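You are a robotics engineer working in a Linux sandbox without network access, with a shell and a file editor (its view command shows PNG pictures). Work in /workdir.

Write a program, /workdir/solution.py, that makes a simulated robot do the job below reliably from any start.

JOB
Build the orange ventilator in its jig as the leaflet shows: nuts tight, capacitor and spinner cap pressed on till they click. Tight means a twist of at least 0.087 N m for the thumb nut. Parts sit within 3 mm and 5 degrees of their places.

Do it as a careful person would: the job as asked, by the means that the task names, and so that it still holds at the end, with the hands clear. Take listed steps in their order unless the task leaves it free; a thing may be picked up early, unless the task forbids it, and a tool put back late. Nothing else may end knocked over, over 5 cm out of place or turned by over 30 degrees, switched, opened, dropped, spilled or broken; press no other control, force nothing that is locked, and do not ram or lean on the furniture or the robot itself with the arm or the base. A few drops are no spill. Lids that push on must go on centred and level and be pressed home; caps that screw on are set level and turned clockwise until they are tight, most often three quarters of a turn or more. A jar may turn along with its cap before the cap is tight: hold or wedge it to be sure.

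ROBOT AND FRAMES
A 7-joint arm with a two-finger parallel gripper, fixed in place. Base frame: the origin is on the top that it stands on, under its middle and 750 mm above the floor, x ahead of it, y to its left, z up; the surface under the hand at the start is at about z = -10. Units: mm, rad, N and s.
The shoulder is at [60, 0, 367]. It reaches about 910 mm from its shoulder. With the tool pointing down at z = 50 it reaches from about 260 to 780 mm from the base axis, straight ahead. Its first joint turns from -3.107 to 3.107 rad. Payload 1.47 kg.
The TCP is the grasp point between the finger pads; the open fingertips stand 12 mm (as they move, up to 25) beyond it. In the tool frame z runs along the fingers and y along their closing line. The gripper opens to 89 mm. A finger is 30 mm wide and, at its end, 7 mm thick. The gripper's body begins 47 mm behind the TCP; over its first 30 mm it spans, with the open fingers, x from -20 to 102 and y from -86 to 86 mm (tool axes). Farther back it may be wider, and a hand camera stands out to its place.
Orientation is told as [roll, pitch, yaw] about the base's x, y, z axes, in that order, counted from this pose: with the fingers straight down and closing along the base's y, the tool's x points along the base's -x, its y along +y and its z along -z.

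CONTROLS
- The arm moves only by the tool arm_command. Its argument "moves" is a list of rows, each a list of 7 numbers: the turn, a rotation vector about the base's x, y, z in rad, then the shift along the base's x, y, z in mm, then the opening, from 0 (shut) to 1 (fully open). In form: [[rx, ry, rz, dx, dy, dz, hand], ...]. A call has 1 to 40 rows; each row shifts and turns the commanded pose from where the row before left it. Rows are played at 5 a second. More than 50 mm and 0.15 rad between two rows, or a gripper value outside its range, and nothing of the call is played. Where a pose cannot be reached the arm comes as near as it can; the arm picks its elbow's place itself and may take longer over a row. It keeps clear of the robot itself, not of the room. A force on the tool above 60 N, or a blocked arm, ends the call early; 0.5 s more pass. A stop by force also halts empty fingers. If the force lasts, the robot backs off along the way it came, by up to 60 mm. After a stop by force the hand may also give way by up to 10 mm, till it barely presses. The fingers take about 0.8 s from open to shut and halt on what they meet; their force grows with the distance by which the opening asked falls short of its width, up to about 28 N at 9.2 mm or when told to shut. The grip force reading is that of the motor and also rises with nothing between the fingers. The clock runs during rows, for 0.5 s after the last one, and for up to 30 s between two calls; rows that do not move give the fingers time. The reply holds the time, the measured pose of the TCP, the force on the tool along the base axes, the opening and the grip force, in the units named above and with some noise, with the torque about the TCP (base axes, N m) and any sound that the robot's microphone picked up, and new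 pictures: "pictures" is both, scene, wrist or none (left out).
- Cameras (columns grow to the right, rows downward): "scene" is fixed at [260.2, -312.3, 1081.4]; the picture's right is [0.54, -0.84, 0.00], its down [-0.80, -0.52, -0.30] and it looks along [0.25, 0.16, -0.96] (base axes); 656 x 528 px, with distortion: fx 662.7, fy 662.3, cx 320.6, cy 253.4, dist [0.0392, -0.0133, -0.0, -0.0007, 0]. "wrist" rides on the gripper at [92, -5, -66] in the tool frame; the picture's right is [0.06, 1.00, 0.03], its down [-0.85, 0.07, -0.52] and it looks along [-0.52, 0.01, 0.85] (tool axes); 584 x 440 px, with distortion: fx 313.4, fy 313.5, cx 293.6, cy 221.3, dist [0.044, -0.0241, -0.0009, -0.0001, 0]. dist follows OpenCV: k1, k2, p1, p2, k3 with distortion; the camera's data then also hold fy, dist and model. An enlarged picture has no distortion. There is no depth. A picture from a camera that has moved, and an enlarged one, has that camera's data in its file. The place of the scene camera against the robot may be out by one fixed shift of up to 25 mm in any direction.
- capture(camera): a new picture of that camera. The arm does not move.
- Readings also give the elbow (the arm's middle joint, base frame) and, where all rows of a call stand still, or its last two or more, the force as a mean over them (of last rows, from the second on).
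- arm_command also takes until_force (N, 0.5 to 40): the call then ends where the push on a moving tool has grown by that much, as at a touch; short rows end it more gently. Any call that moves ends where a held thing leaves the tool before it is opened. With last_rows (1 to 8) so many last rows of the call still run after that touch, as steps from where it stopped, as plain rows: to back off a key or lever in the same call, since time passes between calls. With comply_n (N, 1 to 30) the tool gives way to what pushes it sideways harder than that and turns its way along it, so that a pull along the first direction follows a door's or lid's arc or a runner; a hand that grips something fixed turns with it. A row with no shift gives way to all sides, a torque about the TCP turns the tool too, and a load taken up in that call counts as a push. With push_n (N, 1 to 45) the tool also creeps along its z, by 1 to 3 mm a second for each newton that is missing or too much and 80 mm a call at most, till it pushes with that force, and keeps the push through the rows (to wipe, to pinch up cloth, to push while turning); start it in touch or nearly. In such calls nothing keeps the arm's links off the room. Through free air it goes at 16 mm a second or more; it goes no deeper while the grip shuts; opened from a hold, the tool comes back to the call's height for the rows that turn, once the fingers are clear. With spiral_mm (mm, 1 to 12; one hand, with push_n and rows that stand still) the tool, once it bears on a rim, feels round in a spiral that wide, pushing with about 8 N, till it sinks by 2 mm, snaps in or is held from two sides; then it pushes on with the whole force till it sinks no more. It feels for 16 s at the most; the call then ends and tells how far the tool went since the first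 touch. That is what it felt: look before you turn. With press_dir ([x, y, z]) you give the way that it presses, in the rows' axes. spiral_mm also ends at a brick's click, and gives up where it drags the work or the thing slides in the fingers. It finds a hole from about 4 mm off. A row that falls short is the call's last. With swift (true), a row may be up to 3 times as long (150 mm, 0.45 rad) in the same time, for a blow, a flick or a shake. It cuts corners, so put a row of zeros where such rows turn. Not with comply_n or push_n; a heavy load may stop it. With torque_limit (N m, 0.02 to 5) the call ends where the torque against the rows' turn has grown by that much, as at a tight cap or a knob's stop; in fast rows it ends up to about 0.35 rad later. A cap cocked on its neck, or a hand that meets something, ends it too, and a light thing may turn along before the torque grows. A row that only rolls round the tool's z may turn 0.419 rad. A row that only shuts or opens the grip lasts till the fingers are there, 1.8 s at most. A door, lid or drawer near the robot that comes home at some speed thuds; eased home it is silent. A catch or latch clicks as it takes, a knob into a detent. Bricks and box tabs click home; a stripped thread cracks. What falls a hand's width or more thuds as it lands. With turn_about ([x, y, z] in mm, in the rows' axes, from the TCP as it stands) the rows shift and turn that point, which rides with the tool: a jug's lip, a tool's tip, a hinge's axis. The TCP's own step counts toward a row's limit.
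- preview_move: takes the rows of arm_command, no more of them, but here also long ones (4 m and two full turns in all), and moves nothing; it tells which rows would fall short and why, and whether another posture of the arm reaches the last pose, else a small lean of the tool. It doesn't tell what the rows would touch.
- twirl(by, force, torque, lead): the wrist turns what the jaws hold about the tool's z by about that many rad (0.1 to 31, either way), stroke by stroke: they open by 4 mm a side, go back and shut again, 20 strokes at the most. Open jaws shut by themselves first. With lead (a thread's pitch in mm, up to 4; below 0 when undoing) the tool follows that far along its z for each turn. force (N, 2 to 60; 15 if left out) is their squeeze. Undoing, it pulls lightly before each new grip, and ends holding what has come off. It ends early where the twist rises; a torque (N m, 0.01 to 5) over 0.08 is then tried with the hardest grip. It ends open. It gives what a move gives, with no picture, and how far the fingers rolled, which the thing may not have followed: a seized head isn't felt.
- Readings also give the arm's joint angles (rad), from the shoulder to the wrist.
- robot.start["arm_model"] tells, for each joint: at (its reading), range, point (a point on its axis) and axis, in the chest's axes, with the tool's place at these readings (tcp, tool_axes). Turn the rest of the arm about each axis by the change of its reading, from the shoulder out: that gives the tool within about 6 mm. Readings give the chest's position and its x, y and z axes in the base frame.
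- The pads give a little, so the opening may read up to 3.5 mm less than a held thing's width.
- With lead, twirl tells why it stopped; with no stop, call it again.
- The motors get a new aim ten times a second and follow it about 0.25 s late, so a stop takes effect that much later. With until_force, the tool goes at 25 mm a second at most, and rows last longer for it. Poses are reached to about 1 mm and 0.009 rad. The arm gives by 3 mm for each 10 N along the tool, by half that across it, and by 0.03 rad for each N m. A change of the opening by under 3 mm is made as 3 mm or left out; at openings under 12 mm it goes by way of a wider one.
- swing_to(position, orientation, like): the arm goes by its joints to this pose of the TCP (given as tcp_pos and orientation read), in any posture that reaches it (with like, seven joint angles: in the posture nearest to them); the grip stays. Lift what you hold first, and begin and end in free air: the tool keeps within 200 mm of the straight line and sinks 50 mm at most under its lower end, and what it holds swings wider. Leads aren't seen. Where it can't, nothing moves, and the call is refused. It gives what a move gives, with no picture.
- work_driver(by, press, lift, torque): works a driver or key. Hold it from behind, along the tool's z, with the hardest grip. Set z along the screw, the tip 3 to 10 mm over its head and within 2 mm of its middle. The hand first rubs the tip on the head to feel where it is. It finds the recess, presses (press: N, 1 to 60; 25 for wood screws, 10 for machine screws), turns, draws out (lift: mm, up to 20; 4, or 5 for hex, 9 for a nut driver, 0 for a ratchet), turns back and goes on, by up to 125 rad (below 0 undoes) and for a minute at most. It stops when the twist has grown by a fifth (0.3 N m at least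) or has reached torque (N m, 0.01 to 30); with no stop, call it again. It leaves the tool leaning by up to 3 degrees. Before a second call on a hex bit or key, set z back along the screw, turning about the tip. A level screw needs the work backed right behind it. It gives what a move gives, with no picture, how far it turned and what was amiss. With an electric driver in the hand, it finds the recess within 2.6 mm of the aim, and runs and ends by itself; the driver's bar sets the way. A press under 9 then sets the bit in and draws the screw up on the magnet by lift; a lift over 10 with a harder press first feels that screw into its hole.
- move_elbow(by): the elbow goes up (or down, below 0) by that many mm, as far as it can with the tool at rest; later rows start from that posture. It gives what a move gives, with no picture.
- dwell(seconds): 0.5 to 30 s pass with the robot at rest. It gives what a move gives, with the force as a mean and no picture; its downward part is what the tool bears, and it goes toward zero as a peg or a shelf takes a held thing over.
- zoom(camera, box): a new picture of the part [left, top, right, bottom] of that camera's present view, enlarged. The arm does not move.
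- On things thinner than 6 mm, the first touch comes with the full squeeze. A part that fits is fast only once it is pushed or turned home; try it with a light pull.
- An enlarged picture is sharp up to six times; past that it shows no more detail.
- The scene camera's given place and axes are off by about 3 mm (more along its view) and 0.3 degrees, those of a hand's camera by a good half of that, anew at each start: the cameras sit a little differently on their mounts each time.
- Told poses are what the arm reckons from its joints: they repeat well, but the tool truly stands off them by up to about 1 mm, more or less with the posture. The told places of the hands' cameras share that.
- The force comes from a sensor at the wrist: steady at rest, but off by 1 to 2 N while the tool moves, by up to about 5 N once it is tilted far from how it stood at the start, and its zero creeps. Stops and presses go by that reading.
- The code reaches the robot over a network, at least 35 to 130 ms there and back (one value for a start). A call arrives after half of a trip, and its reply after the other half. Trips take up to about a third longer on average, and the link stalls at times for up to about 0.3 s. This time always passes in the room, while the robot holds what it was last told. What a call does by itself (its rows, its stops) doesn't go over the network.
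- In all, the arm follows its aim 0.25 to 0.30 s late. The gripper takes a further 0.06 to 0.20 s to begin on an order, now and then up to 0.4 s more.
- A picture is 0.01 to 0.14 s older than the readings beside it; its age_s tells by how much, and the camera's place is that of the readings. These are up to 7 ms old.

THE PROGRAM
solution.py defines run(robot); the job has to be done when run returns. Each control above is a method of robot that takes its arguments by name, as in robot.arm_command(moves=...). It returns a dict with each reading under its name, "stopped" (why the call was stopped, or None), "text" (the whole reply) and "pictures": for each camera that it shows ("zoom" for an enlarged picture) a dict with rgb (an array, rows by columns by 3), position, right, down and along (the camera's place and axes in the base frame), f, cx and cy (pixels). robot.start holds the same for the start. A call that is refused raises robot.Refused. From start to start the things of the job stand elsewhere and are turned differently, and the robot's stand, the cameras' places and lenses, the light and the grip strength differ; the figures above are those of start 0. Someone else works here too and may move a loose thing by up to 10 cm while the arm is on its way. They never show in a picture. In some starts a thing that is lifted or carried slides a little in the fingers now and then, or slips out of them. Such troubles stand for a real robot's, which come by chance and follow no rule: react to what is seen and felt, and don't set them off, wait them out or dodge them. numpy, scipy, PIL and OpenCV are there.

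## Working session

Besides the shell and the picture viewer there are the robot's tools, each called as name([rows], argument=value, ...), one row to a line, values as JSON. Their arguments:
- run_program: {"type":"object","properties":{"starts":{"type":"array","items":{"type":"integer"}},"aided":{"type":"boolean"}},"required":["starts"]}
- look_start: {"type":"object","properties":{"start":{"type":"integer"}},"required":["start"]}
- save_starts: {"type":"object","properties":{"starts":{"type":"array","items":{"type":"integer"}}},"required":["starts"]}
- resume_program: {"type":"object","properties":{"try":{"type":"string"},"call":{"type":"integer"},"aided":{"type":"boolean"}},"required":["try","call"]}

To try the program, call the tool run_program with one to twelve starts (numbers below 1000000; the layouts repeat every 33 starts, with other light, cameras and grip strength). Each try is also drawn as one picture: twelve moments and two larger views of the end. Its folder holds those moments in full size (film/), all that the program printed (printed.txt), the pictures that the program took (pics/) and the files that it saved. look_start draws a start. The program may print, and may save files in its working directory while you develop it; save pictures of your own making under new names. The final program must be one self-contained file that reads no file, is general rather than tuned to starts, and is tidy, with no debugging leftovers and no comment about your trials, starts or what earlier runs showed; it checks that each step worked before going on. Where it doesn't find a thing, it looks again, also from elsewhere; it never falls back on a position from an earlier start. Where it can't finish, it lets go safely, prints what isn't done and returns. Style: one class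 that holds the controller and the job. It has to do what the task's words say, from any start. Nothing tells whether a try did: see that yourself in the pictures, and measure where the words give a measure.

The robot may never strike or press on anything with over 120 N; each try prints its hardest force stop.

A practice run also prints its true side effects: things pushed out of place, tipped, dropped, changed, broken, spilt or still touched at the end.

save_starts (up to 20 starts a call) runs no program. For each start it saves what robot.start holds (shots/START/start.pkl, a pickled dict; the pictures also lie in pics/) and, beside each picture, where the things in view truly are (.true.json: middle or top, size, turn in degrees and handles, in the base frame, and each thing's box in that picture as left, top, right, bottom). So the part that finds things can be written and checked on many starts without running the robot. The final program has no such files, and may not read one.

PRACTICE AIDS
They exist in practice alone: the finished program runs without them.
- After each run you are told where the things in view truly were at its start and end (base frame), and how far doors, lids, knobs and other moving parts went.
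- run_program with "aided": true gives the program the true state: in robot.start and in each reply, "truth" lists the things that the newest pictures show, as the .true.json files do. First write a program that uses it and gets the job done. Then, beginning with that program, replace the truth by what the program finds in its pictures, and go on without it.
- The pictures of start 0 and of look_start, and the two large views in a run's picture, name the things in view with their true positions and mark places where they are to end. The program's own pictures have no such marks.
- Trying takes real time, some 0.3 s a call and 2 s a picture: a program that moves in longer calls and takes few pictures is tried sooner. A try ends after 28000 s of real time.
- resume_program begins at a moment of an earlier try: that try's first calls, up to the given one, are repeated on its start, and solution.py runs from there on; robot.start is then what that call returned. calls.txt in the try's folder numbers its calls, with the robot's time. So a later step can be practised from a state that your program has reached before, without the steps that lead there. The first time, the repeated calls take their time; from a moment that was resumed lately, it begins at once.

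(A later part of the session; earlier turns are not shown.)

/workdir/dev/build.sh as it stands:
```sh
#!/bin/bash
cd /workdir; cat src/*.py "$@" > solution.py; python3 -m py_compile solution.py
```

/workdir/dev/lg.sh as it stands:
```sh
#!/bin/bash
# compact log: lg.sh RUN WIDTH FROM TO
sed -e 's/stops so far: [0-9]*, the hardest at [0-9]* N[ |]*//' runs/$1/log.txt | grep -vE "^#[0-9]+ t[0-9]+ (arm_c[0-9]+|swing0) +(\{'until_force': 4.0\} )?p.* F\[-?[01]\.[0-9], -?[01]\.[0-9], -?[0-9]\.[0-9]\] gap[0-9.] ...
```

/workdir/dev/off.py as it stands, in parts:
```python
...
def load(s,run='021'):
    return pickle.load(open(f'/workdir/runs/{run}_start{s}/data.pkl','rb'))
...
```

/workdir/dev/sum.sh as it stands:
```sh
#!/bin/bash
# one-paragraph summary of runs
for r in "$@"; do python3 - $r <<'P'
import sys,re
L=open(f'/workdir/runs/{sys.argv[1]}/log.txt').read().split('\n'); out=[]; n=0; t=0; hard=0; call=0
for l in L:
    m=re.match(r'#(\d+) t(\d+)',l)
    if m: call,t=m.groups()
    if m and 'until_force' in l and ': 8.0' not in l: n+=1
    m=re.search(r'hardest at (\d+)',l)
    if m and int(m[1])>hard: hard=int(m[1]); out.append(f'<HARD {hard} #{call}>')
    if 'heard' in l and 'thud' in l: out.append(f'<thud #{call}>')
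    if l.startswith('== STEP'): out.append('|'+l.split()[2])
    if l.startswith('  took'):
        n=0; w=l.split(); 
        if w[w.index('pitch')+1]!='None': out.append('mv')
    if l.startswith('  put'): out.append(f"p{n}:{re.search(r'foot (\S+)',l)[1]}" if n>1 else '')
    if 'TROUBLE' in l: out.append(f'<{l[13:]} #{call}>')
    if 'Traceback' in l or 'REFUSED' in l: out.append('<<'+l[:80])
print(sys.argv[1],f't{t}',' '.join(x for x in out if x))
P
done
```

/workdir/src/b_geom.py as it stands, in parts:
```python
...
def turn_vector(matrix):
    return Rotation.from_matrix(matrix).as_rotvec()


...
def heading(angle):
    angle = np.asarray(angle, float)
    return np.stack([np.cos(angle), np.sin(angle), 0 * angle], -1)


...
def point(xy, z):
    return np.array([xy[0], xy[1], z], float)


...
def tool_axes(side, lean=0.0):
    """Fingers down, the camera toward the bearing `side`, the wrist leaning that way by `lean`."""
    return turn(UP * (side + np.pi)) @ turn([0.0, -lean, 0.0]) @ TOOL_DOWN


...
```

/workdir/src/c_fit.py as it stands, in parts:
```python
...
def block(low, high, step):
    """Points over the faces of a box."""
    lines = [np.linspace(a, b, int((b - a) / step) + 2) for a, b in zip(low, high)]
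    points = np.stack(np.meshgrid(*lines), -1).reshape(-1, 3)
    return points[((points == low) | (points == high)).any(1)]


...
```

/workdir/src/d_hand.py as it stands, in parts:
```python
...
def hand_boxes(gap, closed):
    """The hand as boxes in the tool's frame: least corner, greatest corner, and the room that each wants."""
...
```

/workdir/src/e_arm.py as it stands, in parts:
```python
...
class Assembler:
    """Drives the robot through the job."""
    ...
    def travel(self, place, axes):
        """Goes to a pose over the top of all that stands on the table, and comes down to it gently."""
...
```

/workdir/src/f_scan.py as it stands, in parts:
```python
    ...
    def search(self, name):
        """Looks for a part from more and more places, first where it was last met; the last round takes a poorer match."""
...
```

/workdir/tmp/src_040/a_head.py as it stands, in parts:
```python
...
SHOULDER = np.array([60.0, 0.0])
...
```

```bash
cd /workdir; dev/sum.sh 041_start10 041_start11 041_start13 041_start14; sed -n '/STEP 8/,$p' runs/041_start10/log.txt | head -24 | cut -c1-260
```

```text
041_start10 t681 |0 <the fingers did not close on the capacitor #75> |0 mv mv |1 |2 |3 |4 |5 |6 p3:50.2 |7 |8 <the arm did not get where it was sent #315> |8 <the arm did not get where it was sent #321> |8 <the arm did not get where it was sent #327> |8 <the arm did not get where it was sent #333> |8 <the arm did not get where it was sent #339> |8 <the arm did not get where it was sent #345> |8 <the arm did not get where it was sent #351> |8 <the arm did not get where it was sent #357>
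041_start11 t1535 |0 mv <thud #72> <the capacitor slipped out of the fingers #72> |0 <<#77 swing_to REFUSED it found no way there; nothing moved <<#86 swing_to REFUSED it found no way there; nothing moved mv mv <the capacitor slipped out of the fingers #118> |0 mv mv <thud #166> <the capacitor slipped out of the fingers #166> |0 |1 |2 <<#238 swing_to REFUSED it found no way there; nothing moved |3 mv |4 |5 |6 p2:50.4 |7 p2:82.9 |8 |9 p2:84.7 |10 |11 <the arm did not get where it was sent #468> |11 <the arm did not get where it was sent #474> |11 <the arm did not get where it was sent #481> |11 mv |12 p2:96.8 <a nut does not run down its stud #549> <the nut slipped out of the fingers #553> |12 <the arm did not get where it was sent #571> |12 <the arm did not get where it was sent #594> |12 <the arm did not get where it was sent #617> |12 <the arm did not get where it was sent #640> |12 <the arm did not get where it was sent #663> |12 <the arm did not get where it was sent #686>
041_start13 t1417 |0 mv mv |1 |2 |3 |4 |5 |6 p2:49.8 |7 mv p2:83.1 |8 mv |9 p6:83.4 |10 p3:83.1 |11 |12 |13 |14 |15 mv |16
041_start14 t1470 |0 mv mv |1 |2 |3 |4 |5 |6 p2:50.5 |7 |8 |9 |10 p2:82.9 |11 mv p2:96.5 |12 |13 |14 p2:96.2 |15 |16
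== STEP 8 grommet
#310 t561 arm_c1  p[418.5, 76.6, 170.1] e[-0.1,0.0,-0.2] r[-1,4,2] F[0.1, 0.2, -0.4] gap88.8 gf0.1 q3=0.0 
#311 t567 arm_c17  p[177.8, -219.3, 246.0] e[0.6,0.3,-0.2] r[-2,0,0] F[-0.3, 0.9, -0.2] gap88.8 gf0.0 q3=0.0 
#312 t568 arm_c2 {'until_force': 8.0} p[176.7, -219.5, 246.2] e[-0.5,0.1,-0.0] r[-2,0,-2] F[0.1, 0.2, 0.1] gap88.8 gf0.0 q3=0.0 
  id size 40 at [ 295.77 -324.51] -> None 0.00
#315 t573 arm_c15  p[181.1, -203.9, 164.2] e[6.1,-35.9,86.9] r[-132,-215,425] F[0.5, 0.1, -0.3] gap54.1 gf0.1 q3=0.8 out of reach, approached as far as the arm can: row 9 (row 9: the arm would meet the robot's body; short by 8.0 mm and 0.035 rad)
  !! TROUBLE the arm did not get where it was sent
#316 t574 arm_c4  p[181.0, -203.6, 194.6] e[-0.1,0.3,0.4] r[-4,5,1] F[0.2, -0.2, -0.7] gap54.1 gf0.0 q3=0.7 
#317 t576 swing0  p[181.3, -203.7, 194.5] e[0.3,-0.1,-0.1] r[-1,-3,1] F[0.5, 0.3, -0.2] gap54.1 gf0.1 q3=-0.0 
== STEP 8 grommet
#318 t579 arm_c6  p[176.5, -219.3, 245.9] e[-0.7,0.3,-0.3] r[-2,-6,-3] F[-0.4, 0.7, -0.4] gap88.8 gf0.2 q3=0.0 
#319 t580 arm_c2 {'until_force': 8.0} p[177.4, -219.5, 245.9] e[0.2,0.1,-0.3] r[-2,-2,-5] F[-0.3, 0.6, -0.1] gap88.8 gf0.0 q3=0.0 
#321 t585 arm_c15  p[181.8, -202.6, 162.0] e[6.8,-34.6,84.7] r[-134,-211,416] F[0.1, 0.5, -0.1] gap54.1 gf0.0 q3=0.8 out of reach, approached as far as the arm can: row 9 (row 9: the arm would meet the robot's body; short by 5.0 mm and 0.017 rad)
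  !! TROUBLE the arm did not get where it was sent
#322 t586 arm_c4  p[181.3, -203.1, 192.2] e[-0.5,-0.5,0.2] r[-1,-2,0] F[0.2, 0.2, -0.1] gap54.1 gf0.1 q3=0.7 
#323 t588 swing0  p[181.2, -203.3, 191.9] e[-0.1,-0.2,-0.3] r[2,-1,0] F[0.3, 0.1, -0.2] gap54.1 gf0.0 q3=-0.0 
== STEP 8 grommet
#324 t591 arm_c6  p[177.6, -219.6, 247.1] e[0.4,-0.0,0.9] r[-1,-1,0] F[-0.2, 0.6, -0.2] gap88.8 gf0.2 q3=0.0 
#325 t592 arm_c2 {'until_force': 8.0} p[177.3, -219.4, 245.6] e[0.1,0.2,-0.6] r[0,1,-1] F[-0.3, 0.8, -0.1] gap88.8 gf0.1 q3=0.0 
#327 t597 arm_c15  p[181.3, -203.3, 161.3] e[6.3,-35.3,84.0] r[-138,-213,416] F[0.3, 0.4, -0.3] gap54.1 gf0.1 q3=0.8 out of reach, approached as far as the arm can: row 9 (row 9: the arm would meet the robot's body; short by 5.0 mm and 0.017 rad)
  !! TROUBLE the arm did not get where it was sent
#328 t598 arm_c4  p[181.0, -202.7, 191.6] e[-0.3,0.6,0.3] r[-3,-1,1] F[0.1, 0.2, 0.0] gap54.1 gf0.0 q3=0.7 
#329 t600 swing0  p[181.2, -202.7, 191.4] e[0.2,0.0,-0.2] r[-1,-2,1] F[0.4, 0.3, -0.1] gap54.1 gf0.0 q3=-0.0 
== STEP 8 grommet
```

```bash
cd /workdir && dev/lg.sh 041_start11 210 "STEP 0" "STEP 1 " | grep -v "c2 {uf8.0}" | head -70
```

```text
== STEP 0 capacitor
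#64 t105 c9 {uf8.0} p[222.4,-75.0,79.7] e[0.1,-0.3,-0.0] F[0.4,0.2,0.1] gap64.9 
f4 measure capacitor m0.77 [0.79 2.01 0. ] turn [ 0. -0. -0.2] T [-0.1 0.1 0.9] tilt 90
#67 t109 c6 {uf3.0} p[224.1,-72.2,26.7] e[1.0,0.5,-0.5] F[0.6,0.1,0.4] gap36.7 
f5 take capacitor m0.48 [0.47 0.17 0. ] turn [0. 0. 1.6] T [ 0.5 -0.5 0.9] tilt 90
took capacitor off 0 lean 0.45 tips 2.0 pitch -1.5707963267948968 gap 24.8 held [ 8.63 12.99 20.95]
#72 t120 c31 p[297.5,-66.3,166.3] e[-178.1,-112.5,5.3] F[0.4,0.1,0.1] gap0.0 q3=0.5 heard: thud | st 8: the held thing left the tool; the commanded pose is now the measured one
!! TROUBLE the capacitor slipped out of the fingers
== STEP 0 capacitor
#77 swing_to REFUSED it found no way there; nothing
#78 t130 move_0 {'by': 150} p[282.4,-103.1,318.0] e[0.0,-0.2,-0.5] F[0.2,-0.1,0.2] gap88.7 q3=-0.5 out of reach,approached as far as the arm can: row 1
#79 t132 c4 {uf8.0} p[281.7,-103.2,292.5] e[-0.5,-0.2,0.3] F[0.2,0.0,0.4] gap88.7 q3=-0.5 
id size 29 -> None 0.00
id size 15 -> capacitor 0.80
id size 7 -> None 0.00
id size 4 -> None 0.00
#86 swing_to REFUSED it found no way there; nothing
#87 t137 move_0 {'by': 150} p[274.2,-119.8,252.5] e[0.0,0.2,0.1] F[0.3,0.0,0.3] gap88.7 q3=-0.6 out of reach,approached as far as the arm can: row 1
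#91 t146 c9 {uf8.0} p[291.1,-98.9,75.7] e[-0.4,0.1,-0.0] F[0.4,0.2,0.4] gap64.9 
f6 measure capacitor m0.85 [0.3 0.29 0. ] T [ 0.3 -0.2 0.9] tilt 90
#94 t150 c6 {uf3.0} p[291.8,-99.0,22.3] e[0.1,-0.2,-0.8] F[0.5,0.0,0.4] gap36.7 
f7 take capacitor m0.56 [-0.05 0.15 0. ] turn [ 0. 0. -0.6] T [ 0.4 -0.5 0.9] tilt 90
took capacitor off -180 lean 0.00 tips 2.0 pitch -1.5707963267948963 gap 24.8 held [ -0.45 -12.64 18.24]
#101 t169 c13 {uf8.0} p[477.3,43.5,40.1] e[-0.6,1.4,-0.2] F[0.4,0.3,0.3] gap24.8 
f8 check_load capacitor m0.64 [-0.12 0.09 -0.77] turn [-1.7 0. 0. ] T [-0.4 -0.1 1.9] tilt 90
#104 t172 c8 {uf2.5} p[477.9,41.5,22.5] e[-0.1,0.1,4.4] F[0.5,0.1,0.9] gap24.8 st 8: F
#111 t192 c14 {uf8.0} p[459.8,42.4,76.2] e[-0.2,-0.7,-0.7] F[0.4,-0.1,0.6] gap74.1 
f9 measure capacitor m0.82 [ 0.23 -0.17 0. ] turn [0. 0. 0.7] T [0.6 0.7 0.9] tilt 90
#114 t196 c6 {uf3.0} p[459.4,42.4,23.7] e[-0.7,-0.2,-0.1] F[0.2,0.0,0.5] gap45.9 
f10 take capacitor m0.74 [0.32 0.44 0. ] turn [0. 0. 0.1] T [0.2 0.3 0.9] tilt 90
took capacitor off -90 lean -0.96 tips 1.5 pitch 0.0 gap 34.3 held [ 2.1 -0.31 37.14]
#118 t205 c3 p[459.3,42.9,158.1] e[-0.6,0.0,0.1] F[0.1,0.0,0.4] gap0.0 st 3: the held thing left the tool; the commanded pose is now the measured one
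!! TROUBLE the capacitor slipped out of the fingers
== STEP 0 capacitor
id size 27 -> None 0.00
id size 27 -> None 0.00
id size 27 -> None 0.00
id size 25 -> None 0.00
id size 14 -> capacitor 0.83
id size 13 -> bush 0.76
id size 7 -> None 0.00
id size 7 -> None 0.00
id size 5 -> None 0.00
id size 4 -> None 0.00
id size 29 -> None 0.00
#141 t229 c9 {uf8.0} p[386.7,58.7,75.1] e[0.4,0.0,-0.1] F[0.3,0.3,0.7] gap73.4 
f11 measure capacitor m0.86 [0.2 0.78 0. ] T [0.5 0.5 0.9] tilt 90
#144 t233 c6 {uf3.0} p[385.8,59.6,22.0] e[-0.7,0.1,-0.6] F[0.4,0.3,0.6] gap45.6 
f12 take capacitor m0.61 [ 0.15 -0.06 0. ] T [ 0.5 -0.4 0.9] tilt 90
took capacitor off 90 lean 0.00 tips 2.0 pitch -1.5707963267948963 gap 34.3 held [-11.5 -0.17 18.12]
#150 t251 c13 {uf8.0} p[413.2,69.2,40.5] e[0.0,-0.3,0.3] F[0.3,0.3,0.6] gap34.3 
f13 check_load capacitor m0.75 [-0.18 0.05 -0.78] turn [-2.2 -0.5 0. ] T [0.7 0.5 0.9] tilt 90
#153 t254 c8 {uf2.5} p[414.1,68.6,22.5] e[0.6,-0.1,5.0] F[0.3,0.4,1.2] gap34.3 st 8: F
#158 t270 c9 {uf8.0} p[416.7,51.8,75.9] e[-0.6,0.8,-0.9] F[0.2,0.4,0.3] gap74.5 
f14 measure capacitor m0.81 [-0.07 0.47 0. ] turn [-0. -0. 0.4] T [ 0.5 -0.1 0.9] tilt 90
#161 t274 c6 {uf3.0} p[416.9,51.2,23.5] e[-0.5,-0.0,-0.2] F[0.4,0.3,0.7] gap46.2 
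f15 take capacitor m0.74 [-0.4 -0.15 0. ] T [-0.1 -0. 0.9] tilt 90
took capacitor off -90 lean -0.96 tips 1.5 pitch 0.0 gap 34.3 held [ 1.57 0.24 36.22]
#166 t287 c23 p[428.7,61.7,170.9] e[-3.6,-4.4,10.2] F[0.2,0.2,0.7] gap0.0 heard: thud | st 15: the held thing left the tool; the commanded pose is now the measured one
!! TROUBLE the capacitor slipped out of the fingers
== STEP 0 capacitor
id size 27 -> None 0.00
id size 26 -> None 0.00
id size 25 -> None 0.00
id size 25 -> None 0.00
id size 13 -> capacitor 0.75
id size 8 -> None 0.00
id size 5 -> None 0.00
id size 3 -> None 0.00
id size 3 -> None 0.00
```

```bash
cd /workdir && dev/lg.sh 041_start11 230 "STEP 9" "#594" | grep -v "c2 {uf8.0}" | head -80
```

```text
== STEP 9 grommet
f57 measure grommet m0.76 [0.28 0.52 0. ] T [-0. 0.9 0.5]
#426 t729 c4 {uf3.0} p[141.0,-462.8,23.3] e[-0.0,0.1,0.5] F[0.4,0.7,0.8] gap25.5 
f58 take grommet m0.65 [ 0.27 -0.46 0. ] T [-0.3 0.4 0.5]
took grommet off -165 lean 0.00 tips 1.5 pitch None gap 13.9 held [ 0.62 -0.02 27.36]
#432 t738 c5 {uf8.0} p[340.9,-333.5,146.2] e[-0.3,-0.8,-0.2] F[0.4,0.6,0.8] gap13.9 
f59 check_load grommet m0.68 [-0.05 0.27 1.14] turn [ 0. -0.1 -0. ] T [-1.6 0. -0.5]
f60 sight_seat m0.54 [-1.43 0.6 0. ] 
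#436 t741 c14 {uf3.5} p[340.7,-332.7,126.6] e[0.9,-0.3,26.5] F[0.2,0.7,1.0] gap13.9 st 5: F
#438 t745 c13 {uf3.5} p[340.9,-332.4,107.2] e[1.1,-0.0,7.1] F[0.8,0.9,1.0] gap13.9 st 12: F
put grommet foot 84.7 (home 82.6) aside [ 1.04 -0.09]
== state 10 at call 440

== STEP 10 grommet
f61 measure grommet m0.78 [0. 0.67 0. ] T [0.2 0.2 0.5]
#449 t765 c5 {uf3.0} p[100.7,-479.1,21.7] e[-0.1,0.1,-1.1] F[0.4,0.6,0.9] gap25.5 
f62 take grommet m0.68 [-0.12 -0.36 0. ] T [0.3 0.5 0.5]
took grommet off -180 lean 0.00 tips 1.5 pitch None gap 13.6 held [ 0.32 -0.06 25.86]
#456 t774 c5 {uf8.0} p[264.3,-333.5,144.6] e[-0.5,0.6,-0.3] F[0.1,0.5,0.8] gap13.6 
f63 check_load grommet m0.57 [ 0.06 0.01 -0.26] turn [-0.1 -0. 0. ] T [ 0.6 0.7 -0.1]
f64 sight_seat m0.68 [ 0.33 -1.41 0. ] 
#460 t779 c14 {uf3.5} p[264.7,-336.6,105.7] e[-0.4,-1.0,5.8] F[0.2,0.5,1.1] gap13.6 st 13: F
put grommet foot 83.3 (home 82.6) aside [-0.41 -1.05]
== state 11 at call 462

== STEP 11 nut
#468 t798 c21 p[118.8,-228.3,79.0] e[15.3,-58.3,-55.5] F[0.0,0.6,1.0] gap56.8 q3=0.7 out of reach,approached as far as the arm can: row 18 (row 18: the arm would meet the robot's body; short by 23.0 mm and 0.105 rad)
!! TROUBLE the arm did not get where it was sent
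== STEP 11 nut
#474 t814 c21 p[117.6,-226.5,79.6] e[14.1,-56.5,-54.9] F[0.2,0.9,0.6] gap56.8 q3=0.7 out of reach,approached as far as the arm can: row 18 (row 18: the arm would meet the robot's body; short by 20.0 mm and 0.105 rad)
!! TROUBLE the arm did not get where it was sent
== STEP 11 nut
#481 t832 c21 p[118.7,-226.1,79.3] e[15.2,-56.1,-55.2] F[0.0,0.7,1.0] gap56.8 q3=0.7 out of reach,approached as far as the arm can: row 18 (row 18: the arm would meet the robot's body; short by 20.0 mm and 0.105 rad)
!! TROUBLE the arm did not get where it was sent
== STEP 11 nut
#490 t856 c7 {uf8.0} p[103.9,-170.3,75.6] e[0.4,-0.3,0.2] F[0.3,0.9,0.9] gap56.8 
f65 measure nut m0.64 [-0.56 0.85 0. ] T [ 0.5 -0.5 0.3]
#493 t860 c5 {uf3.0} p[103.3,-169.5,26.8] e[0.4,-0.3,-0.0] F[0.2,0.7,0.3] gap28.9 
f66 take nut m0.78 [0.19 0.07 0. ] T [ 0.3 -0.6 0.3]
took nut off -165 lean 0.45 tips 1.5 pitch -0.0 gap 17.3 held [11.89 -0.03 29.52]
#499 t869 c3 {uf8.0} p[15.7,-487.9,45.4] e[0.0,0.8,-0.2] F[0.3,1.2,0.9] gap17.3 
f67 check_load nut m0.82 [-0.09 -0.01 -0.15] T [-0.1 -0.1 0.7]
#502 t873 c8 {uf2.5} p[14.7,-488.9,27.4] e[-1.1,-0.2,4.6] F[0.3,1.2,1.5] gap17.3 st 8: F
f68 measure nut m0.75 [-1.18 -0.38 0. ] T [0. 0.2 0.3]
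#510 t885 c5 {uf3.0} p[14.0,-486.9,24.6] e[0.0,0.3,-0.3] F[0.2,1.0,0.8] gap29.2 
f69 take nut m0.56 [-0.1 -0.17 0. ] T [0.1 0.3 0.3]
took nut off -180 lean 0.00 tips 3.5 pitch None gap 16.7 held [ 0.47 0.1 28.76]
#516 t893 c5 {uf8.0} p[266.6,-411.1,146.9] e[-0.9,-0.3,-0.9] F[0.1,1.0,0.8] gap16.7 
f70 check_load nut m0.58 [-0.09 -0.02 -0.28] T [ 0.3 -0.4 0.3]
f71 sight_seat m0.79 [1.03 0.01 0. ] 
#520 t897 c8 {uf3.5} p[268.6,-410.9,122.2] e[-0.1,-0.2,3.6] F[0.4,1.2,1.4] gap16.7 st 8: F
put nut foot 96.8 (home 98.2) aside [-0.04 -0.14]
#521 t958 twirl0 {'by': 31,'force': 15,'lead': np.float64(0.7),'torque': 0.16} p[267.8,-411.2,119.4] e[-0.8,-0.3,-2.8] F[0.0,0.7,0.9] gap25.5 q3=-1.0 fingers rolled: 19.199 | strokes: 7
#522 t1033 twirl0 {'by': 31,'force': 15,'lead': np.float64(0.7),'torque': 0.16} p[266.9,-409.8,115.8] e[-0.9,1.4,-3.6] F[-0.1,0.8,1.1] gap25.2 q3=-0.6 fingers rolled: 16.144 | strokes: 8 | stopped: the twist at the wrist rose to t
== state 12 at call 523

== STEP 12 nut
#530 t1053 c8 {uf8.0} p[424.1,-399.5,71.0] e[-0.6,0.2,-0.3] F[0.1,0.9,1.0] gap56.8 
f72 measure nut m0.73 [1.18 0.26 0. ] T [0.1 0.4 0.3]
#533 t1056 c5 {uf3.0} p[426.6,-399.5,24.9] e[0.7,-0.1,0.0] F[0.1,0.8,1.2] gap28.9 
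f73 take nut m0.57 [0.31 0.31 0. ] T [-0.2 0.1 0.2]
took nut off -150 lean 0.00 tips 3.5 pitch None gap 16.0 held [-0.51 0.1 29.06]
#539 t1064 c4 {uf8.0} p[344.6,-409.5,148.7] e[-0.0,-0.4,0.6] F[0.2,0.8,0.9] gap16.0 
f74 check_load nut m0.50 [ 0.25 0.15 -0.15] T [-0.4 0.1 0.6]
f75 sight_seat m0.68 [-1.47 1.27 0. ] 
#543 t1067 c7 {uf3.5} p[343.3,-408.5,127.7] e[0.4,-0.5,9.0] F[0.2,0.9,0.9] gap16.0 st 5: F
#545 t1070 c7 {uf3.5} p[343.0,-408.0,122.3] e[0.1,-0.0,3.6] F[0.2,0.9,1.4] gap16.0 st 7: F
put nut foot 96.8 (home 98.2) aside [ 0.09 -0.07]
#546 t1131 twirl0 {'by': 31,'force': 15,'lead': np.float64(0.7),'torque': 0.16} p[342.0,-406.8,120.6] e[-1.0,1.2,-1.7] F[-0.1,0.6,0.9] gap25.2 q3=-0.9 fingers rolled: 19.024 | strokes: 7
#547 t1201 twirl0 {'by': 31,'force': 15,'lead': np.float64(0.7),'torque': 0.16} p[341.8,-407.7,119.0] e[-0.2,-0.9,-1.6] F[0.2,0.7,0.8] gap25.5 q3=-0.6 fingers rolled: 13.177 | strokes: 7 | stopped: it turns too hard,or the strokes
#548 t1275 twirl0 {'by': -31,'force': 15,'lead': np.float64(-0.7)} p[343.3,-407.5,121.4] e[1.5,0.2,2.4] F[-0.5,1.0,1.0] gap25.2 q3=0.5 fingers rolled: -17.471 | strokes: 7
!! TROUBLE a nut does not run down its stud
#550 t1277 c4 p[338.9,-403.9,145.1] e[-4.4,3.6,-6.3] F[-5.0,4.9,-9.3] gap16.0 q3=0.6 
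#552 t1281 swing0 p[344.6,-402.1,156.7] e[2.6,5.0,-5.0] F[-0.3,1.0,0.4] gap0.0 q3=0.6 stopped: the held thing left the tool; the commanded pose is now the measured one
!! TROUBLE the nut slipped out of the fingers
== STEP 12 nut
#562 t1300 c4 {uf8.0} p[18.3,-613.9,71.1] e[-0.2,-0.6,-0.2] F[-0.1,0.8,0.6] gap56.8 
f76 measure nut m0.77 [0. 1.45 0. ] T [-0.5 -0.1 0.3]
#565 t1303 c5 {uf3.0} p[18.0,-612.3,25.1] e[-0.5,-0.4,0.2] F[-0.4,1.0,0.9] gap28.9 
f77 take nut m0.52 [-0.55 -0.12 0. ] T [ 0. -0. 0.3]
```

```bash
cd /workdir && grep -h "#547 " runs/041_start11/log.txt; for r in 041_start11 041_start13 041_start14 039_start12 039_start18 034_start5; do echo $r; grep -E "twirl|put nut" runs/$r/log.txt | sed -E "s/\{.*\} //; s/ r\[[^]]*\]//; s/ F\[.*q3=/ q/; s/\| stops so far.*N//; s/#[0-9]+ t[0-9]+ twirl0 //; s/fingers rolled//; s/stopped: //; s/the twist at the wrist rose to the torque/TORQUE/" | cut -c1-125; done; ls runs/041_start11/pics | grep -E "^6[0-5]" | tr '\n' ' '
```

```text
#547 t1201 twirl0 {'by': 31, 'force': 15, 'lead': np.float64(0.7), 'torque': 0.16} p[341.8, -407.7, 119.0] e[-0.2,-0.9,-1.6] r[14,-26,1829] F[0.2, 0.7, 0.8] gap25.5 gf0.0 q3=-0.6 fingers rolled: 13.177 | strokes: 7 | stopped: it turns too hard, or the strokes slip, at about 0.15 N m
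041_start11
  put nut foot 96.8 (home 98.2) aside [-0.04 -0.14]
p[267.8, -411.2, 119.4] e[-0.8,-0.3,-2.8] q-1.0 : 19.199 | strokes: 7
p[266.9, -409.8, 115.8] e[-0.9,1.4,-3.6] q-0.6 : 16.144 | strokes: 8 | TORQUE asked for
  put nut foot 96.8 (home 98.2) aside [ 0.09 -0.07]
p[342.0, -406.8, 120.6] e[-1.0,1.2,-1.7] q-0.9 : 19.024 | strokes: 7
p[341.8, -407.7, 119.0] e[-0.2,-0.9,-1.6] q-0.6 : 13.177 | strokes: 7 | it turns too hard, or the strokes slip, at about 0.15
p[343.3, -407.5, 121.4] e[1.5,0.2,2.4] q0.5 : -17.471 | strokes: 7
041_start13
  put nut foot 96.6 (home 98.2) aside [-0.38 -0.31]
p[540.6, -223.0, 117.2] e[-0.4,-0.4,-2.8] q-0.8 : 19.199 | strokes: 7
p[540.3, -222.6, 114.9] e[-0.3,0.4,-2.3] q-0.3 : 12.619 | strokes: 7 | TORQUE asked for
  put nut foot 96.5 (home 98.2) aside [ 0.01 -0.04]
p[598.5, -171.7, 117.2] e[0.1,-0.3,-2.5] q-0.7 : 19.024 | strokes: 7
p[597.8, -171.3, 115.4] e[-0.7,0.4,-1.8] q-0.6 : 12.182 | strokes: 6 | TORQUE asked for
  put nut foot 96.3 (home 98.2) aside [0.27 0.15]
p[546.6, -113.3, 115.6] e[-1.4,0.3,-3.2] q-0.7 : 19.024 | strokes: 7
p[546.8, -113.2, 115.1] e[0.2,0.1,-0.5] q-0.2 : 12.619 | strokes: 7 | TORQUE asked for
  put nut foot 96.9 (home 98.2) aside [ 0.22 -0.19]
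p[488.8, -164.7, 117.9] e[-0.5,0.0,-2.3] q-0.7 : 19.199 | strokes: 7
p[488.8, -164.0, 116.8] e[0.0,0.7,-1.1] q-0.6 : 11.921 | strokes: 6 | TORQUE asked for
041_start14
  put nut foot 96.5 (home 98.2) aside [-0.33  0.51]
p[567.8, 224.0, 124.5] e[0.0,0.0,-2.2] q-0.6 : 19.024 | strokes: 7
p[566.8, 223.6, 122.0] e[-1.0,-0.4,-2.5] q-0.3 : 15.045 | strokes: 7 | TORQUE asked for
  put nut foot 96.8 (home 98.2) aside [0.07 0.02]
p[572.4, 300.8, 124.2] e[-0.6,0.0,-1.8] q-0.5 : 18.85 | strokes: 7
p[572.9, 299.3, 121.3] e[0.5,-1.5,-2.9] q-0.1 : 13.614 | strokes: 7 | TORQUE asked for
  put nut foot 97.0 (home 98.2) aside [0.04 0.27]
p[495.0, 307.6, 124.4] e[-0.1,0.3,-2.1] q-0.6 : 19.199 | strokes: 7
p[495.0, 306.5, 121.2] e[0.0,-1.1,-3.2] q-0.1 : 14.137 | strokes: 7 | TORQUE asked for
  put nut foot 96.2 (home 98.2) aside [-0.93 -0.03]
p[490.3, 228.7, 125.1] e[0.0,0.5,-1.8] q-0.6 : 19.024 | strokes: 7
p[489.4, 228.9, 123.1] e[-0.9,0.2,-2.0] q-0.2 : 14.591 | strokes: 7 | TORQUE asked for
039_start12
  put nut foot 97.9 (home 98.2) aside [-0.6  -0.41]
p[495.5, -197.3, 119.5] e[-2.3,0.7,-1.8] q-0.8 : 19.199 | strokes: 7
p[494.6, -196.8, 118.2] e[-0.9,0.5,-1.3] q-0.5 : 14.608 | strokes: 7 | TORQUE asked for
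  put nut foot 96.7 (home 98.2) aside [ 1.16 -0.34]
p[553.3, -143.9, 121.6] e[-0.7,0.5,-0.1] q-0.8 : 19.024 | strokes: 7
p[553.4, -143.8, 121.6] e[0.1,0.1,0.0] q-0.5 : 14.608 | strokes: 7 | TORQUE asked for
  put nut foot 97.5 (home 98.2) aside [ 0.61 -0.18]
p[500.2, -86.6, 119.1] e[0.1,-0.4,-2.2] q-0.7 : 19.024 | strokes: 7
p[500.9, -85.5, 116.8] e[0.7,1.1,-2.3] q-0.4 : 14.608 | strokes: 7 | TORQUE asked for
  put nut foot 97.7 (home 98.2) aside [0.49 0.28]
p[442.4, -140.5, 118.8] e[-0.5,0.7,-1.9] q-0.8 : 19.199 | strokes: 7
p[442.2, -140.2, 118.3] e[-0.2,0.3,-0.5] q-0.6 : 15.045 | strokes: 7 | TORQUE asked for
039_start18
  put nut foot 96.4 (home 98.2) aside [-0.11  0.07]
p[246.5, -471.1, 120.4] e[0.0,0.0,-2.3] q-1.0 : 19.024 | strokes: 7
p[246.0, -470.9, 117.8] e[-0.5,0.2,-2.6] q-0.7 : 14.608 | strokes: 7 | TORQUE asked for
  put nut foot 97.0 (home 98.2) aside [ 0.41 -0.06]
p[319.7, -470.2, 120.6] e[-0.5,0.7,-2.2] q-0.8 : 19.024 | strokes: 7
p[320.0, -470.5, 118.7] e[0.3,-0.3,-1.9] q-0.6 : 14.905 | strokes: 7 | TORQUE asked for
  put nut foot 97.1 (home 98.2) aside [0.21 0.11]
p[320.6, -396.6, 120.1] e[0.7,0.2,-3.4] q-0.9 : 19.373 | strokes: 7
p[320.2, -396.0, 118.6] e[-0.4,0.6,-1.5] q-0.5 : 13.718 | strokes: 7 | TORQUE asked for
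  put nut foot 97.2 (home 98.2) aside [0.28 0.05]
p[246.9, -394.6, 120.4] e[0.4,0.9,-3.0] q-1.0 : 19.199 | strokes: 7
p[246.5, -395.0, 117.2] e[-0.4,-0.4,-3.2] q-0.8 : 14.608 | strokes: 7 | TORQUE asked for
034_start5
  put nut foot 97.6 (home 98.2) aside [0.45 0.08]
p[504.6, -187.4, 117.2] e[-1.1,-0.5,-1.0] q-0.7 : 18.85 | strokes: 7
p[505.0, -186.9, 117.0] e[0.4,0.5,-0.2] q-0.8 : 15.708 | strokes: 6
p[505.3, -186.3, 116.1] e[0.3,0.6,-0.9] q-0.6 : 1.466 | strokes: 3 | TORQUE asked for
  put nut foot 97.3 (home 98.2) aside [ 0.54 -0.77]
p[562.0, -141.8, 117.9] e[-0.8,-0.5,-0.2] q-0.7 : 19.024 | strokes: 7
p[561.1, -141.2, 116.7] e[-0.9,0.6,-1.2] q-0.6 : 14.94 | strokes: 7
p[561.5, -141.0, 116.6] e[0.4,0.2,-0.1] q-0.1 : 0.297 | strokes: 2 | TORQUE asked for
  put nut foot 98.1 (home 98.2) aside [0.14 0.05]
p[516.5, -83.7, 119.5] e[-1.5,-0.5,0.7] q-0.7 : 19.199 | strokes: 7
p[517.3, -83.8, 119.1] e[0.8,-0.1,-0.4] q-0.5 : 15.045 | strokes: 7 | TORQUE asked for
  put nut foot 97.9 (home 98.2) aside [-0.21  0.57]
p[458.5, -129.3, 116.9] e[-0.9,0.5,-1.4] q-0.8 : 19.373 | strokes: 7
p[457.3, -128.9, 115.4] e[-1.2,0.4,-1.5] q-0.8 : 15.708 | strokes: 6
p[457.8, -128.7, 114.8] e[0.5,0.2,-0.6] q-0.2 : 0.785 | strokes: 2 | TORQUE asked for
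613_wrist.json 613_wrist.png 618_zoom.json 618_zoom.png 622_zoom.json 622_zoom.png 630_zoom.json 630_zoom.png 638_wrist.json 638_wrist.png 641_zoom.json 641_zoom.png 646_zoom.json 646_zoom.png 654_zoom.json 654_zoom.png 
```

View /workdir/runs/041_start11/film.png

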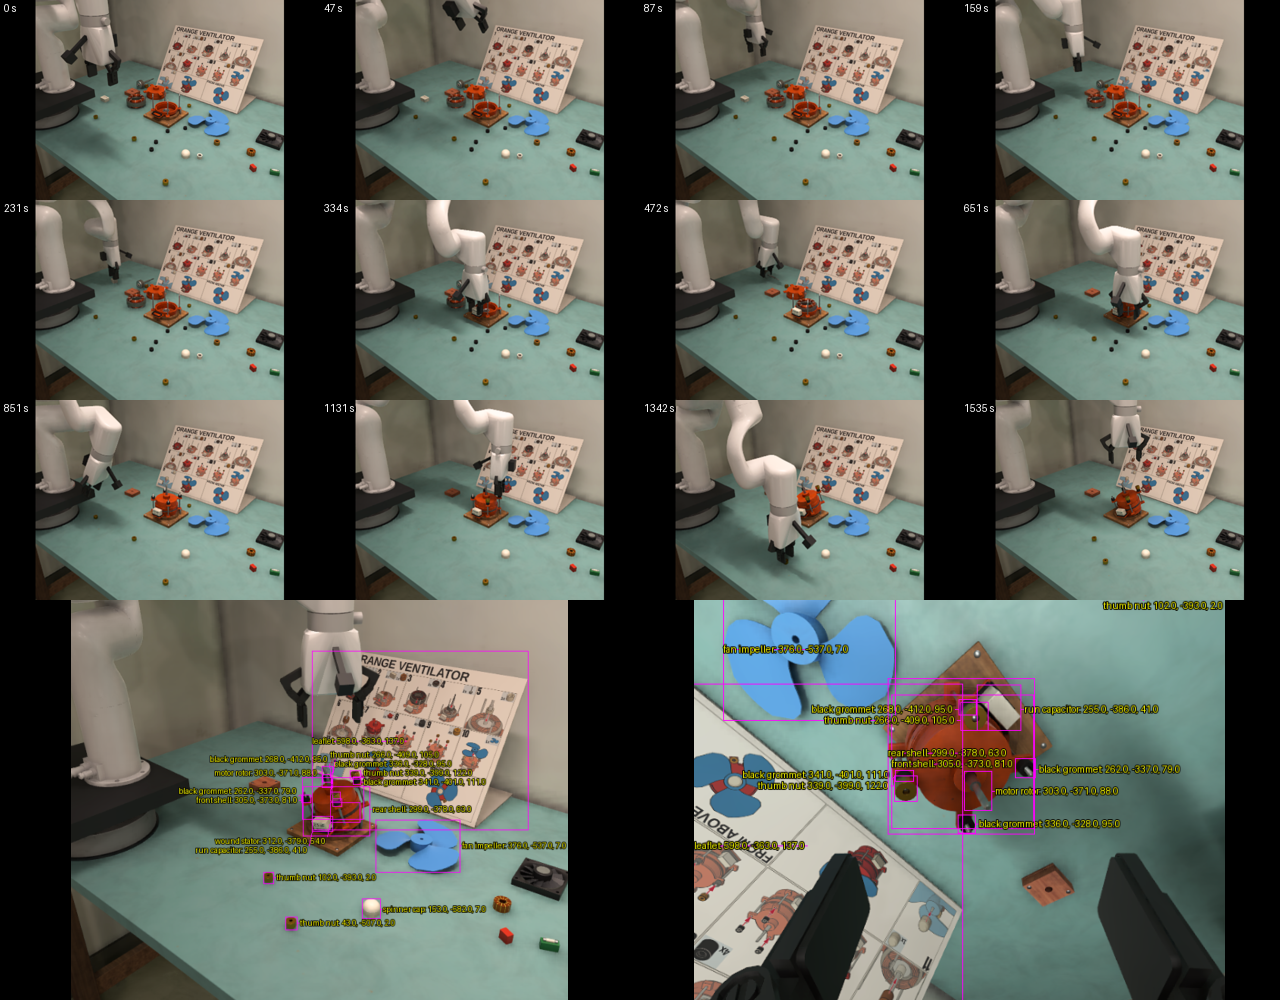

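```bash
cd /workdir && cat > dev/t2.py <<'E'
@guarded
def run(robot):
    a = Assembler(robot); out = []
    for az in (-1.2, 0.0, 1.0):
        for z in (25, 80, 160, 250, 320):
            a.travel(point(SHOULDER, 300) + 420 * heading(az), tool_axes(az))
            for lean in (0.0, 0.45, -0.6):
                for side in np.arange(-5, 7) * np.pi / 6 - 0.2:
                    ax = tool_axes(az + side, lean)
                    rows = [[0, 0, side / 2, 0, 0, 0, .6]] * 2 + [[*turn_vector(ax @ tool_axes(az + side).T), 0, 0, z - 300, .6]] + [[0, 0, 0, *(-8 * heading(az)), .6]] * 37
                    try:
                        t = robot.preview_move(moves=np.array(rows, float).tolist())['text']
                    except robot.Refused as e:
                        t = 'REFUSED ' + str(e)
                    out.append((az, z, lean, side, t))
    pickle.dump(out, open('prev.pkl', 'wb'))
E
dev/build.sh dev/harness.py dev/t2.py
```

```text
(no output)
```

run_program(starts=[0], aided=true)

```text
start 0: the program ran to its end; ended at 56 s after 560 calls; force stops 0; side effects: none; picture: runs/042_start0/film.png
truly, at the start (base frame, mm): bronze bush middle [294.0, 6.0, -3.0], turned 50.0 degrees; bronze bush middle [681.0, -26.0, -3.0], turned 5.0 degrees; wound stator middle [475.0, 120.0, 8.0], turned 86.0 degrees; motor rotor middle [261.0, -202.0, 50.0], turned -95.0 degrees; nylon spacer middle [652.0, -394.0, -4.0], turned 11.0 degrees; front shell middle [354.0, 224.0, 13.0], turned -21.0 degrees; black grommet middle [579.0, -163.0, -5.0], turned -67.0 degrees; black grommet middle [545.0, -299.0, -5.0], turned -1.0 degrees; black grommet middle [354.0, 6.0, -5.0], turned 175.0 degrees; black grommet middle [722.0, -329.0, -5.0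], turned -127.0 degrees; fan impeller middle [719.0, -179.0, 1.0], turned 163.0 degrees; thumb nut middle [532.0, -201.0, -4.0], turned 122.0 degrees; thumb nut middle [426.0, 39.0, -4.0], turned 177.0 degrees; thumb nut middle [644.0, -461.0, -4.0], turned -41.0 degrees; thumb nut middle [388.0, -72.0, -4.0], turned 114.0 degrees; run capacitor middle [396.0, -21.0, -1.0], turned -69.0 degrees
truly, at the end (base frame, mm): bronze bush middle [294.0, 6.0, -3.0], turned 50.0 degrees; bronze bush middle [681.0, -26.0, -3.0], turned 5.0 degrees; wound stator middle [475.0, 120.0, 8.0], turned 86.0 degrees; motor rotor middle [261.0, -202.0, 50.0], turned -95.0 degrees; nylon spacer middle [652.0, -394.0, -4.0], turned 11.0 degrees; front shell middle [354.0, 224.0, 13.0], turned -21.0 degrees; black grommet middle [579.0, -163.0, -5.0], turned -67.0 degrees; black grommet middle [545.0, -299.0, -5.0], turned -1.0 degrees; black grommet middle [354.0, 6.0, -5.0], turned 175.0 degrees; black grommet middle [722.0, -329.0, -5.0], turned -127.0 degrees; fan impeller middle [719.0, -179.0, 1.0], turned 163.0 degrees; thumb nut middle [532.0, -201.0, -4.0], turned 122.0 degrees; thumb nut middle [426.0, 39.0, -4.0], turned 177.0 degrees; thumb nut middle [644.0, -461.0, -4.0], turned -41.0 degrees; thumb nut middle [388.0, -72.0, -4.0], turned 114.0 degrees; run capacitor middle [396.0, -21.0, -1.0], turned -69.0 degrees
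```

```bash
cd /workdir && cat > tmp/a.py <<'E'
import pickle,re,numpy as np
o=pickle.load(open('runs/042_start0/prev.pkl','rb'))
print(o[0][4][:600]); print(o[5][4][:300])
R=[]
for az,z,lean,side,t in o:
    m=re.search(r'row (\d+): ([^;]*)',t)
    R.append((az,z,lean,side,420-8*(int(m[1])-3) if m else 0,m[2] if m else ''))
print(set(r[5] for r in R))
for i in range(0,len(R),12):
    if R[i][0]==0 or R[i][1]==80: print(R[i][:3],' '.join(f"{r[4]:3d}{'B' if 'body' in r[5] else 'S' if 'itself' in r[5] else 'j' if r[5] else ' '}" for r in R[i:i+12]))
pickle.dump(R,open('tmp/prevR.pkl','wb'))
E
python3 tmp/a.py
```

```text
would fall short: row 27, 28, 29, 30, 31, 32, 33, 34, 35, 36, 37, 38, 39, 40 (row 27: the arm would meet the robot's body; short by 6.0 mm and 0.0 rad; no clear posture reaches the last pose from here)
would fall short: row 35, 36, 37, 38, 39, 40 (row 35: the arm would meet the robot's body; short by 7.0 mm and 0.0 rad; no clear posture reaches the last pose from here)
{'', 'joint 7 at its end (1 is at the shoulder)', "the arm would meet the robot's body", 'joint 4, 7 at its end (1 is at the shoulder)', 'joint 4 at its end (1 is at the shoulder)', 'joint 2, 4 at its end (1 is at the shoulder)'}
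(-1.2, 80, 0.0) 196B 196B 196j 188B 172B 156j 156j 196B 196B 188B 172B 172B
(-1.2, 80, 0.45) 244B 204B 196B 188B 172B 148B 148B 196B 196B 204B 180B 276B
(-1.2, 80, -0.6) 148B 196B 196B 204B 188B 236B 228B 212B 196B 188B 172B 148B
(0.0, 25, 0.0) 180B 148B 156B 156B 132B 132B 132B 140B 156B 156B 156B 180B
(0.0, 25, 0.45) 196B 164B 164B 148B   0    0    0  124B 148B 164B 172B 196B
(0.0, 25, -0.6) 124B   0  148B 164B 164B 236B 228B 164B 164B 148B   0  124B
(0.0, 80, 0.0) 188B 164j 164B 156j 156j 156j 156j 156j 164B 156j 156j 180B
(0.0, 80, 0.45) 196B 204B 180B 140B   0    0    0  124B 148B 172B 172B 204B
(0.0, 80, -0.6)   0  124B 140B 172B 172j 236j 228B 164B 164B 132B 124B   0 
(0.0, 160, 0.0) 196B 164j 156j 156j 156j 156j 156j 156j 156j 156j 156j 164B
(0.0, 160, 0.45) 244B 244B 156B 124B   0    0    0  124B 132B 172B 244B 228B
(0.0, 160, -0.6)   0    0  132B 156B 244j 252j 236B 228j 156B 124B   0    0 
(0.0, 250, 0.0) 156B   0  140B 140B   0    0    0    0  140B 140B   0  156B
(0.0, 250, 0.45) 260B 172j 156B   0    0    0    0    0  132B 156B 156B 228j
(0.0, 250, -0.6)   0    0  124B 156B 156B 276j 268j 196j 156B   0    0    0 
(0.0, 320, 0.0) 156B   0  140B 148B   0    0    0    0  140B 148B   0  156B
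(0.0, 320, 0.45) 188B 140B 148B 124B   0    0    0    0  124B 164B 140B 196B
(0.0, 320, -0.6)   0    0  124B 164B 156B 188j 204j 148B 148B 124B   0    0 
(1.0, 80, 0.0) 244B 244B 228B 196B 188B 220B 244B 244B 228B 188B 188B 220B
(1.0, 80, 0.45) 260B 244B 228B 196B 196B 220B 244B 252B 252B 228B 300B 308B
(1.0, 80, -0.6) 236B 252B 260B 220B 204B 236j 260B 244B 228B 196B 196B 228B
```

```bash
cd /workdir && cat > tmp/a.py <<'E'
exec(open('dev/off.py').read())
R=pickle.load(open('tmp/prevR.pkl','rb'))
low,high,_=hand_boxes(53,53); H=np.vstack([block(a,b,14) for a,b in zip(low,high)]).astype(np.float32)
rs=np.arange(332,116,-8); D=[r for r in R if 'joint 7' not in r[5]]
P=np.array([[ (point(SHOULDER,z)+r*heading(az)+H@tool_axes(az+side,lean).T) for r in rs] for az,z,lean,side,_,_ in D],np.float32)
obs=np.array([r[4] for r in D]); body=np.array(['body' in r[5] for r in D])
X,Y,Z=P[...,0].copy(),P[...,1].copy(),P[...,2].copy(); RR=np.hypot(X-60,Y)
def first(m): h=m.any(-1); return np.where(h.any(1),rs[h.argmax(1)],0)
def parts(p,i): return [lambda:first((X<p[0])&(Y>p[1])&(Y<p[2])&(Z<p[3])),lambda:first((X<p[4])&(Y>p[5])&(Y<p[6])&(Z<p[7])),lambda:first((RR<p[8])&(Z<p[9]))][i]()
def cost(F):
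    f=np.maximum(np.max(F,0),116); e=f-np.maximum(obs,116); return np.abs(e[body]).sum()+np.maximum(e[~body],0).sum(),e
p=np.array([137,-130,213,100,145,-105,105,270,60,420.]); F=[parts(p,i) for i in range(3)]; c=cost(F)[0]
for st in (24,12,12,6,6,3):
    for k in range(10):
        for s in (st,-st):
            q=p.copy(); q[k]+=s; G=list(F); G[k//4]=parts(q,k//4); d=cost(G)[0]
            if d<c: p,F,c=q,G,d; break
    print(st,p,c/body.sum())
e=cost(F)[1]
print(np.percentile(e[body],[0,2,10,50,90,100])); print([(D[i][:3],round(D[i][3],1),D[i][4],int(e[i])) for i in np.argsort(np.where(body,e,0))[:14]])
E
time python3 tmp/a.py | sed 's/np.float64//g'
```

```text
24 [ 137. -130.  213.  100.  121.  -81.   81.  246.   60.  444.] 16.6189111747851
12 [ 137. -130.  201.  100.  109.  -69.   69.  258.   60.  444.] 15.220630372492836
12 [ 137. -130.  201.  100.   97.  -69.   57.  258.   60.  444.] 15.083094555873926
6 [ 137. -130.  207.  100.  103.  -69.   57.  258.   60.  438.] 14.945558739255015
6 [ 137. -130.  207.  100.  103.  -69.   57.  258.   60.  438.] 14.945558739255015
3 [ 140. -127.  204.  100.  103.  -69.   57.  258.   60.  438.] 14.785100286532952
[-96.  -72.  -24.    0.   17.6  56. ]
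[((1.0, 160, 0.45), (-2.3), 244, -96), ((0.0, 160, 0.45), (-2.3), 244, -96), ((-1.2, 160, 0.45), (2.4), 244, -80), ((-1.2, 160, 0.45), (-2.3), 244, -80), ((-1.2, 160, -0.6), (0.8), 252, -80), ((0.0, 160, 0.45), (2.4), 244, -80), ((-1.2, 250, -0.6), (0.8), 220, -72), ((-1.2, 160, 0.0), (-2.3), 204, -72), ((-1.2, 160, 0.0), (-1.8), 204, -56), ((-1.2, 160, 0.0), (-0.7), 180, -56), ((-1.2, 250, 0.45), (-2.8), 268, -56), ((-1.2, 250, -0.6), (0.3), 300, -48), ((-1.2, 160, 0.0), (-1.2), 188, -48), ((0.0, 250, 0.45), (-2.8), 260, -48)]
real	0m6.365s
user	0m6.024s
sys	0m0.506s
```

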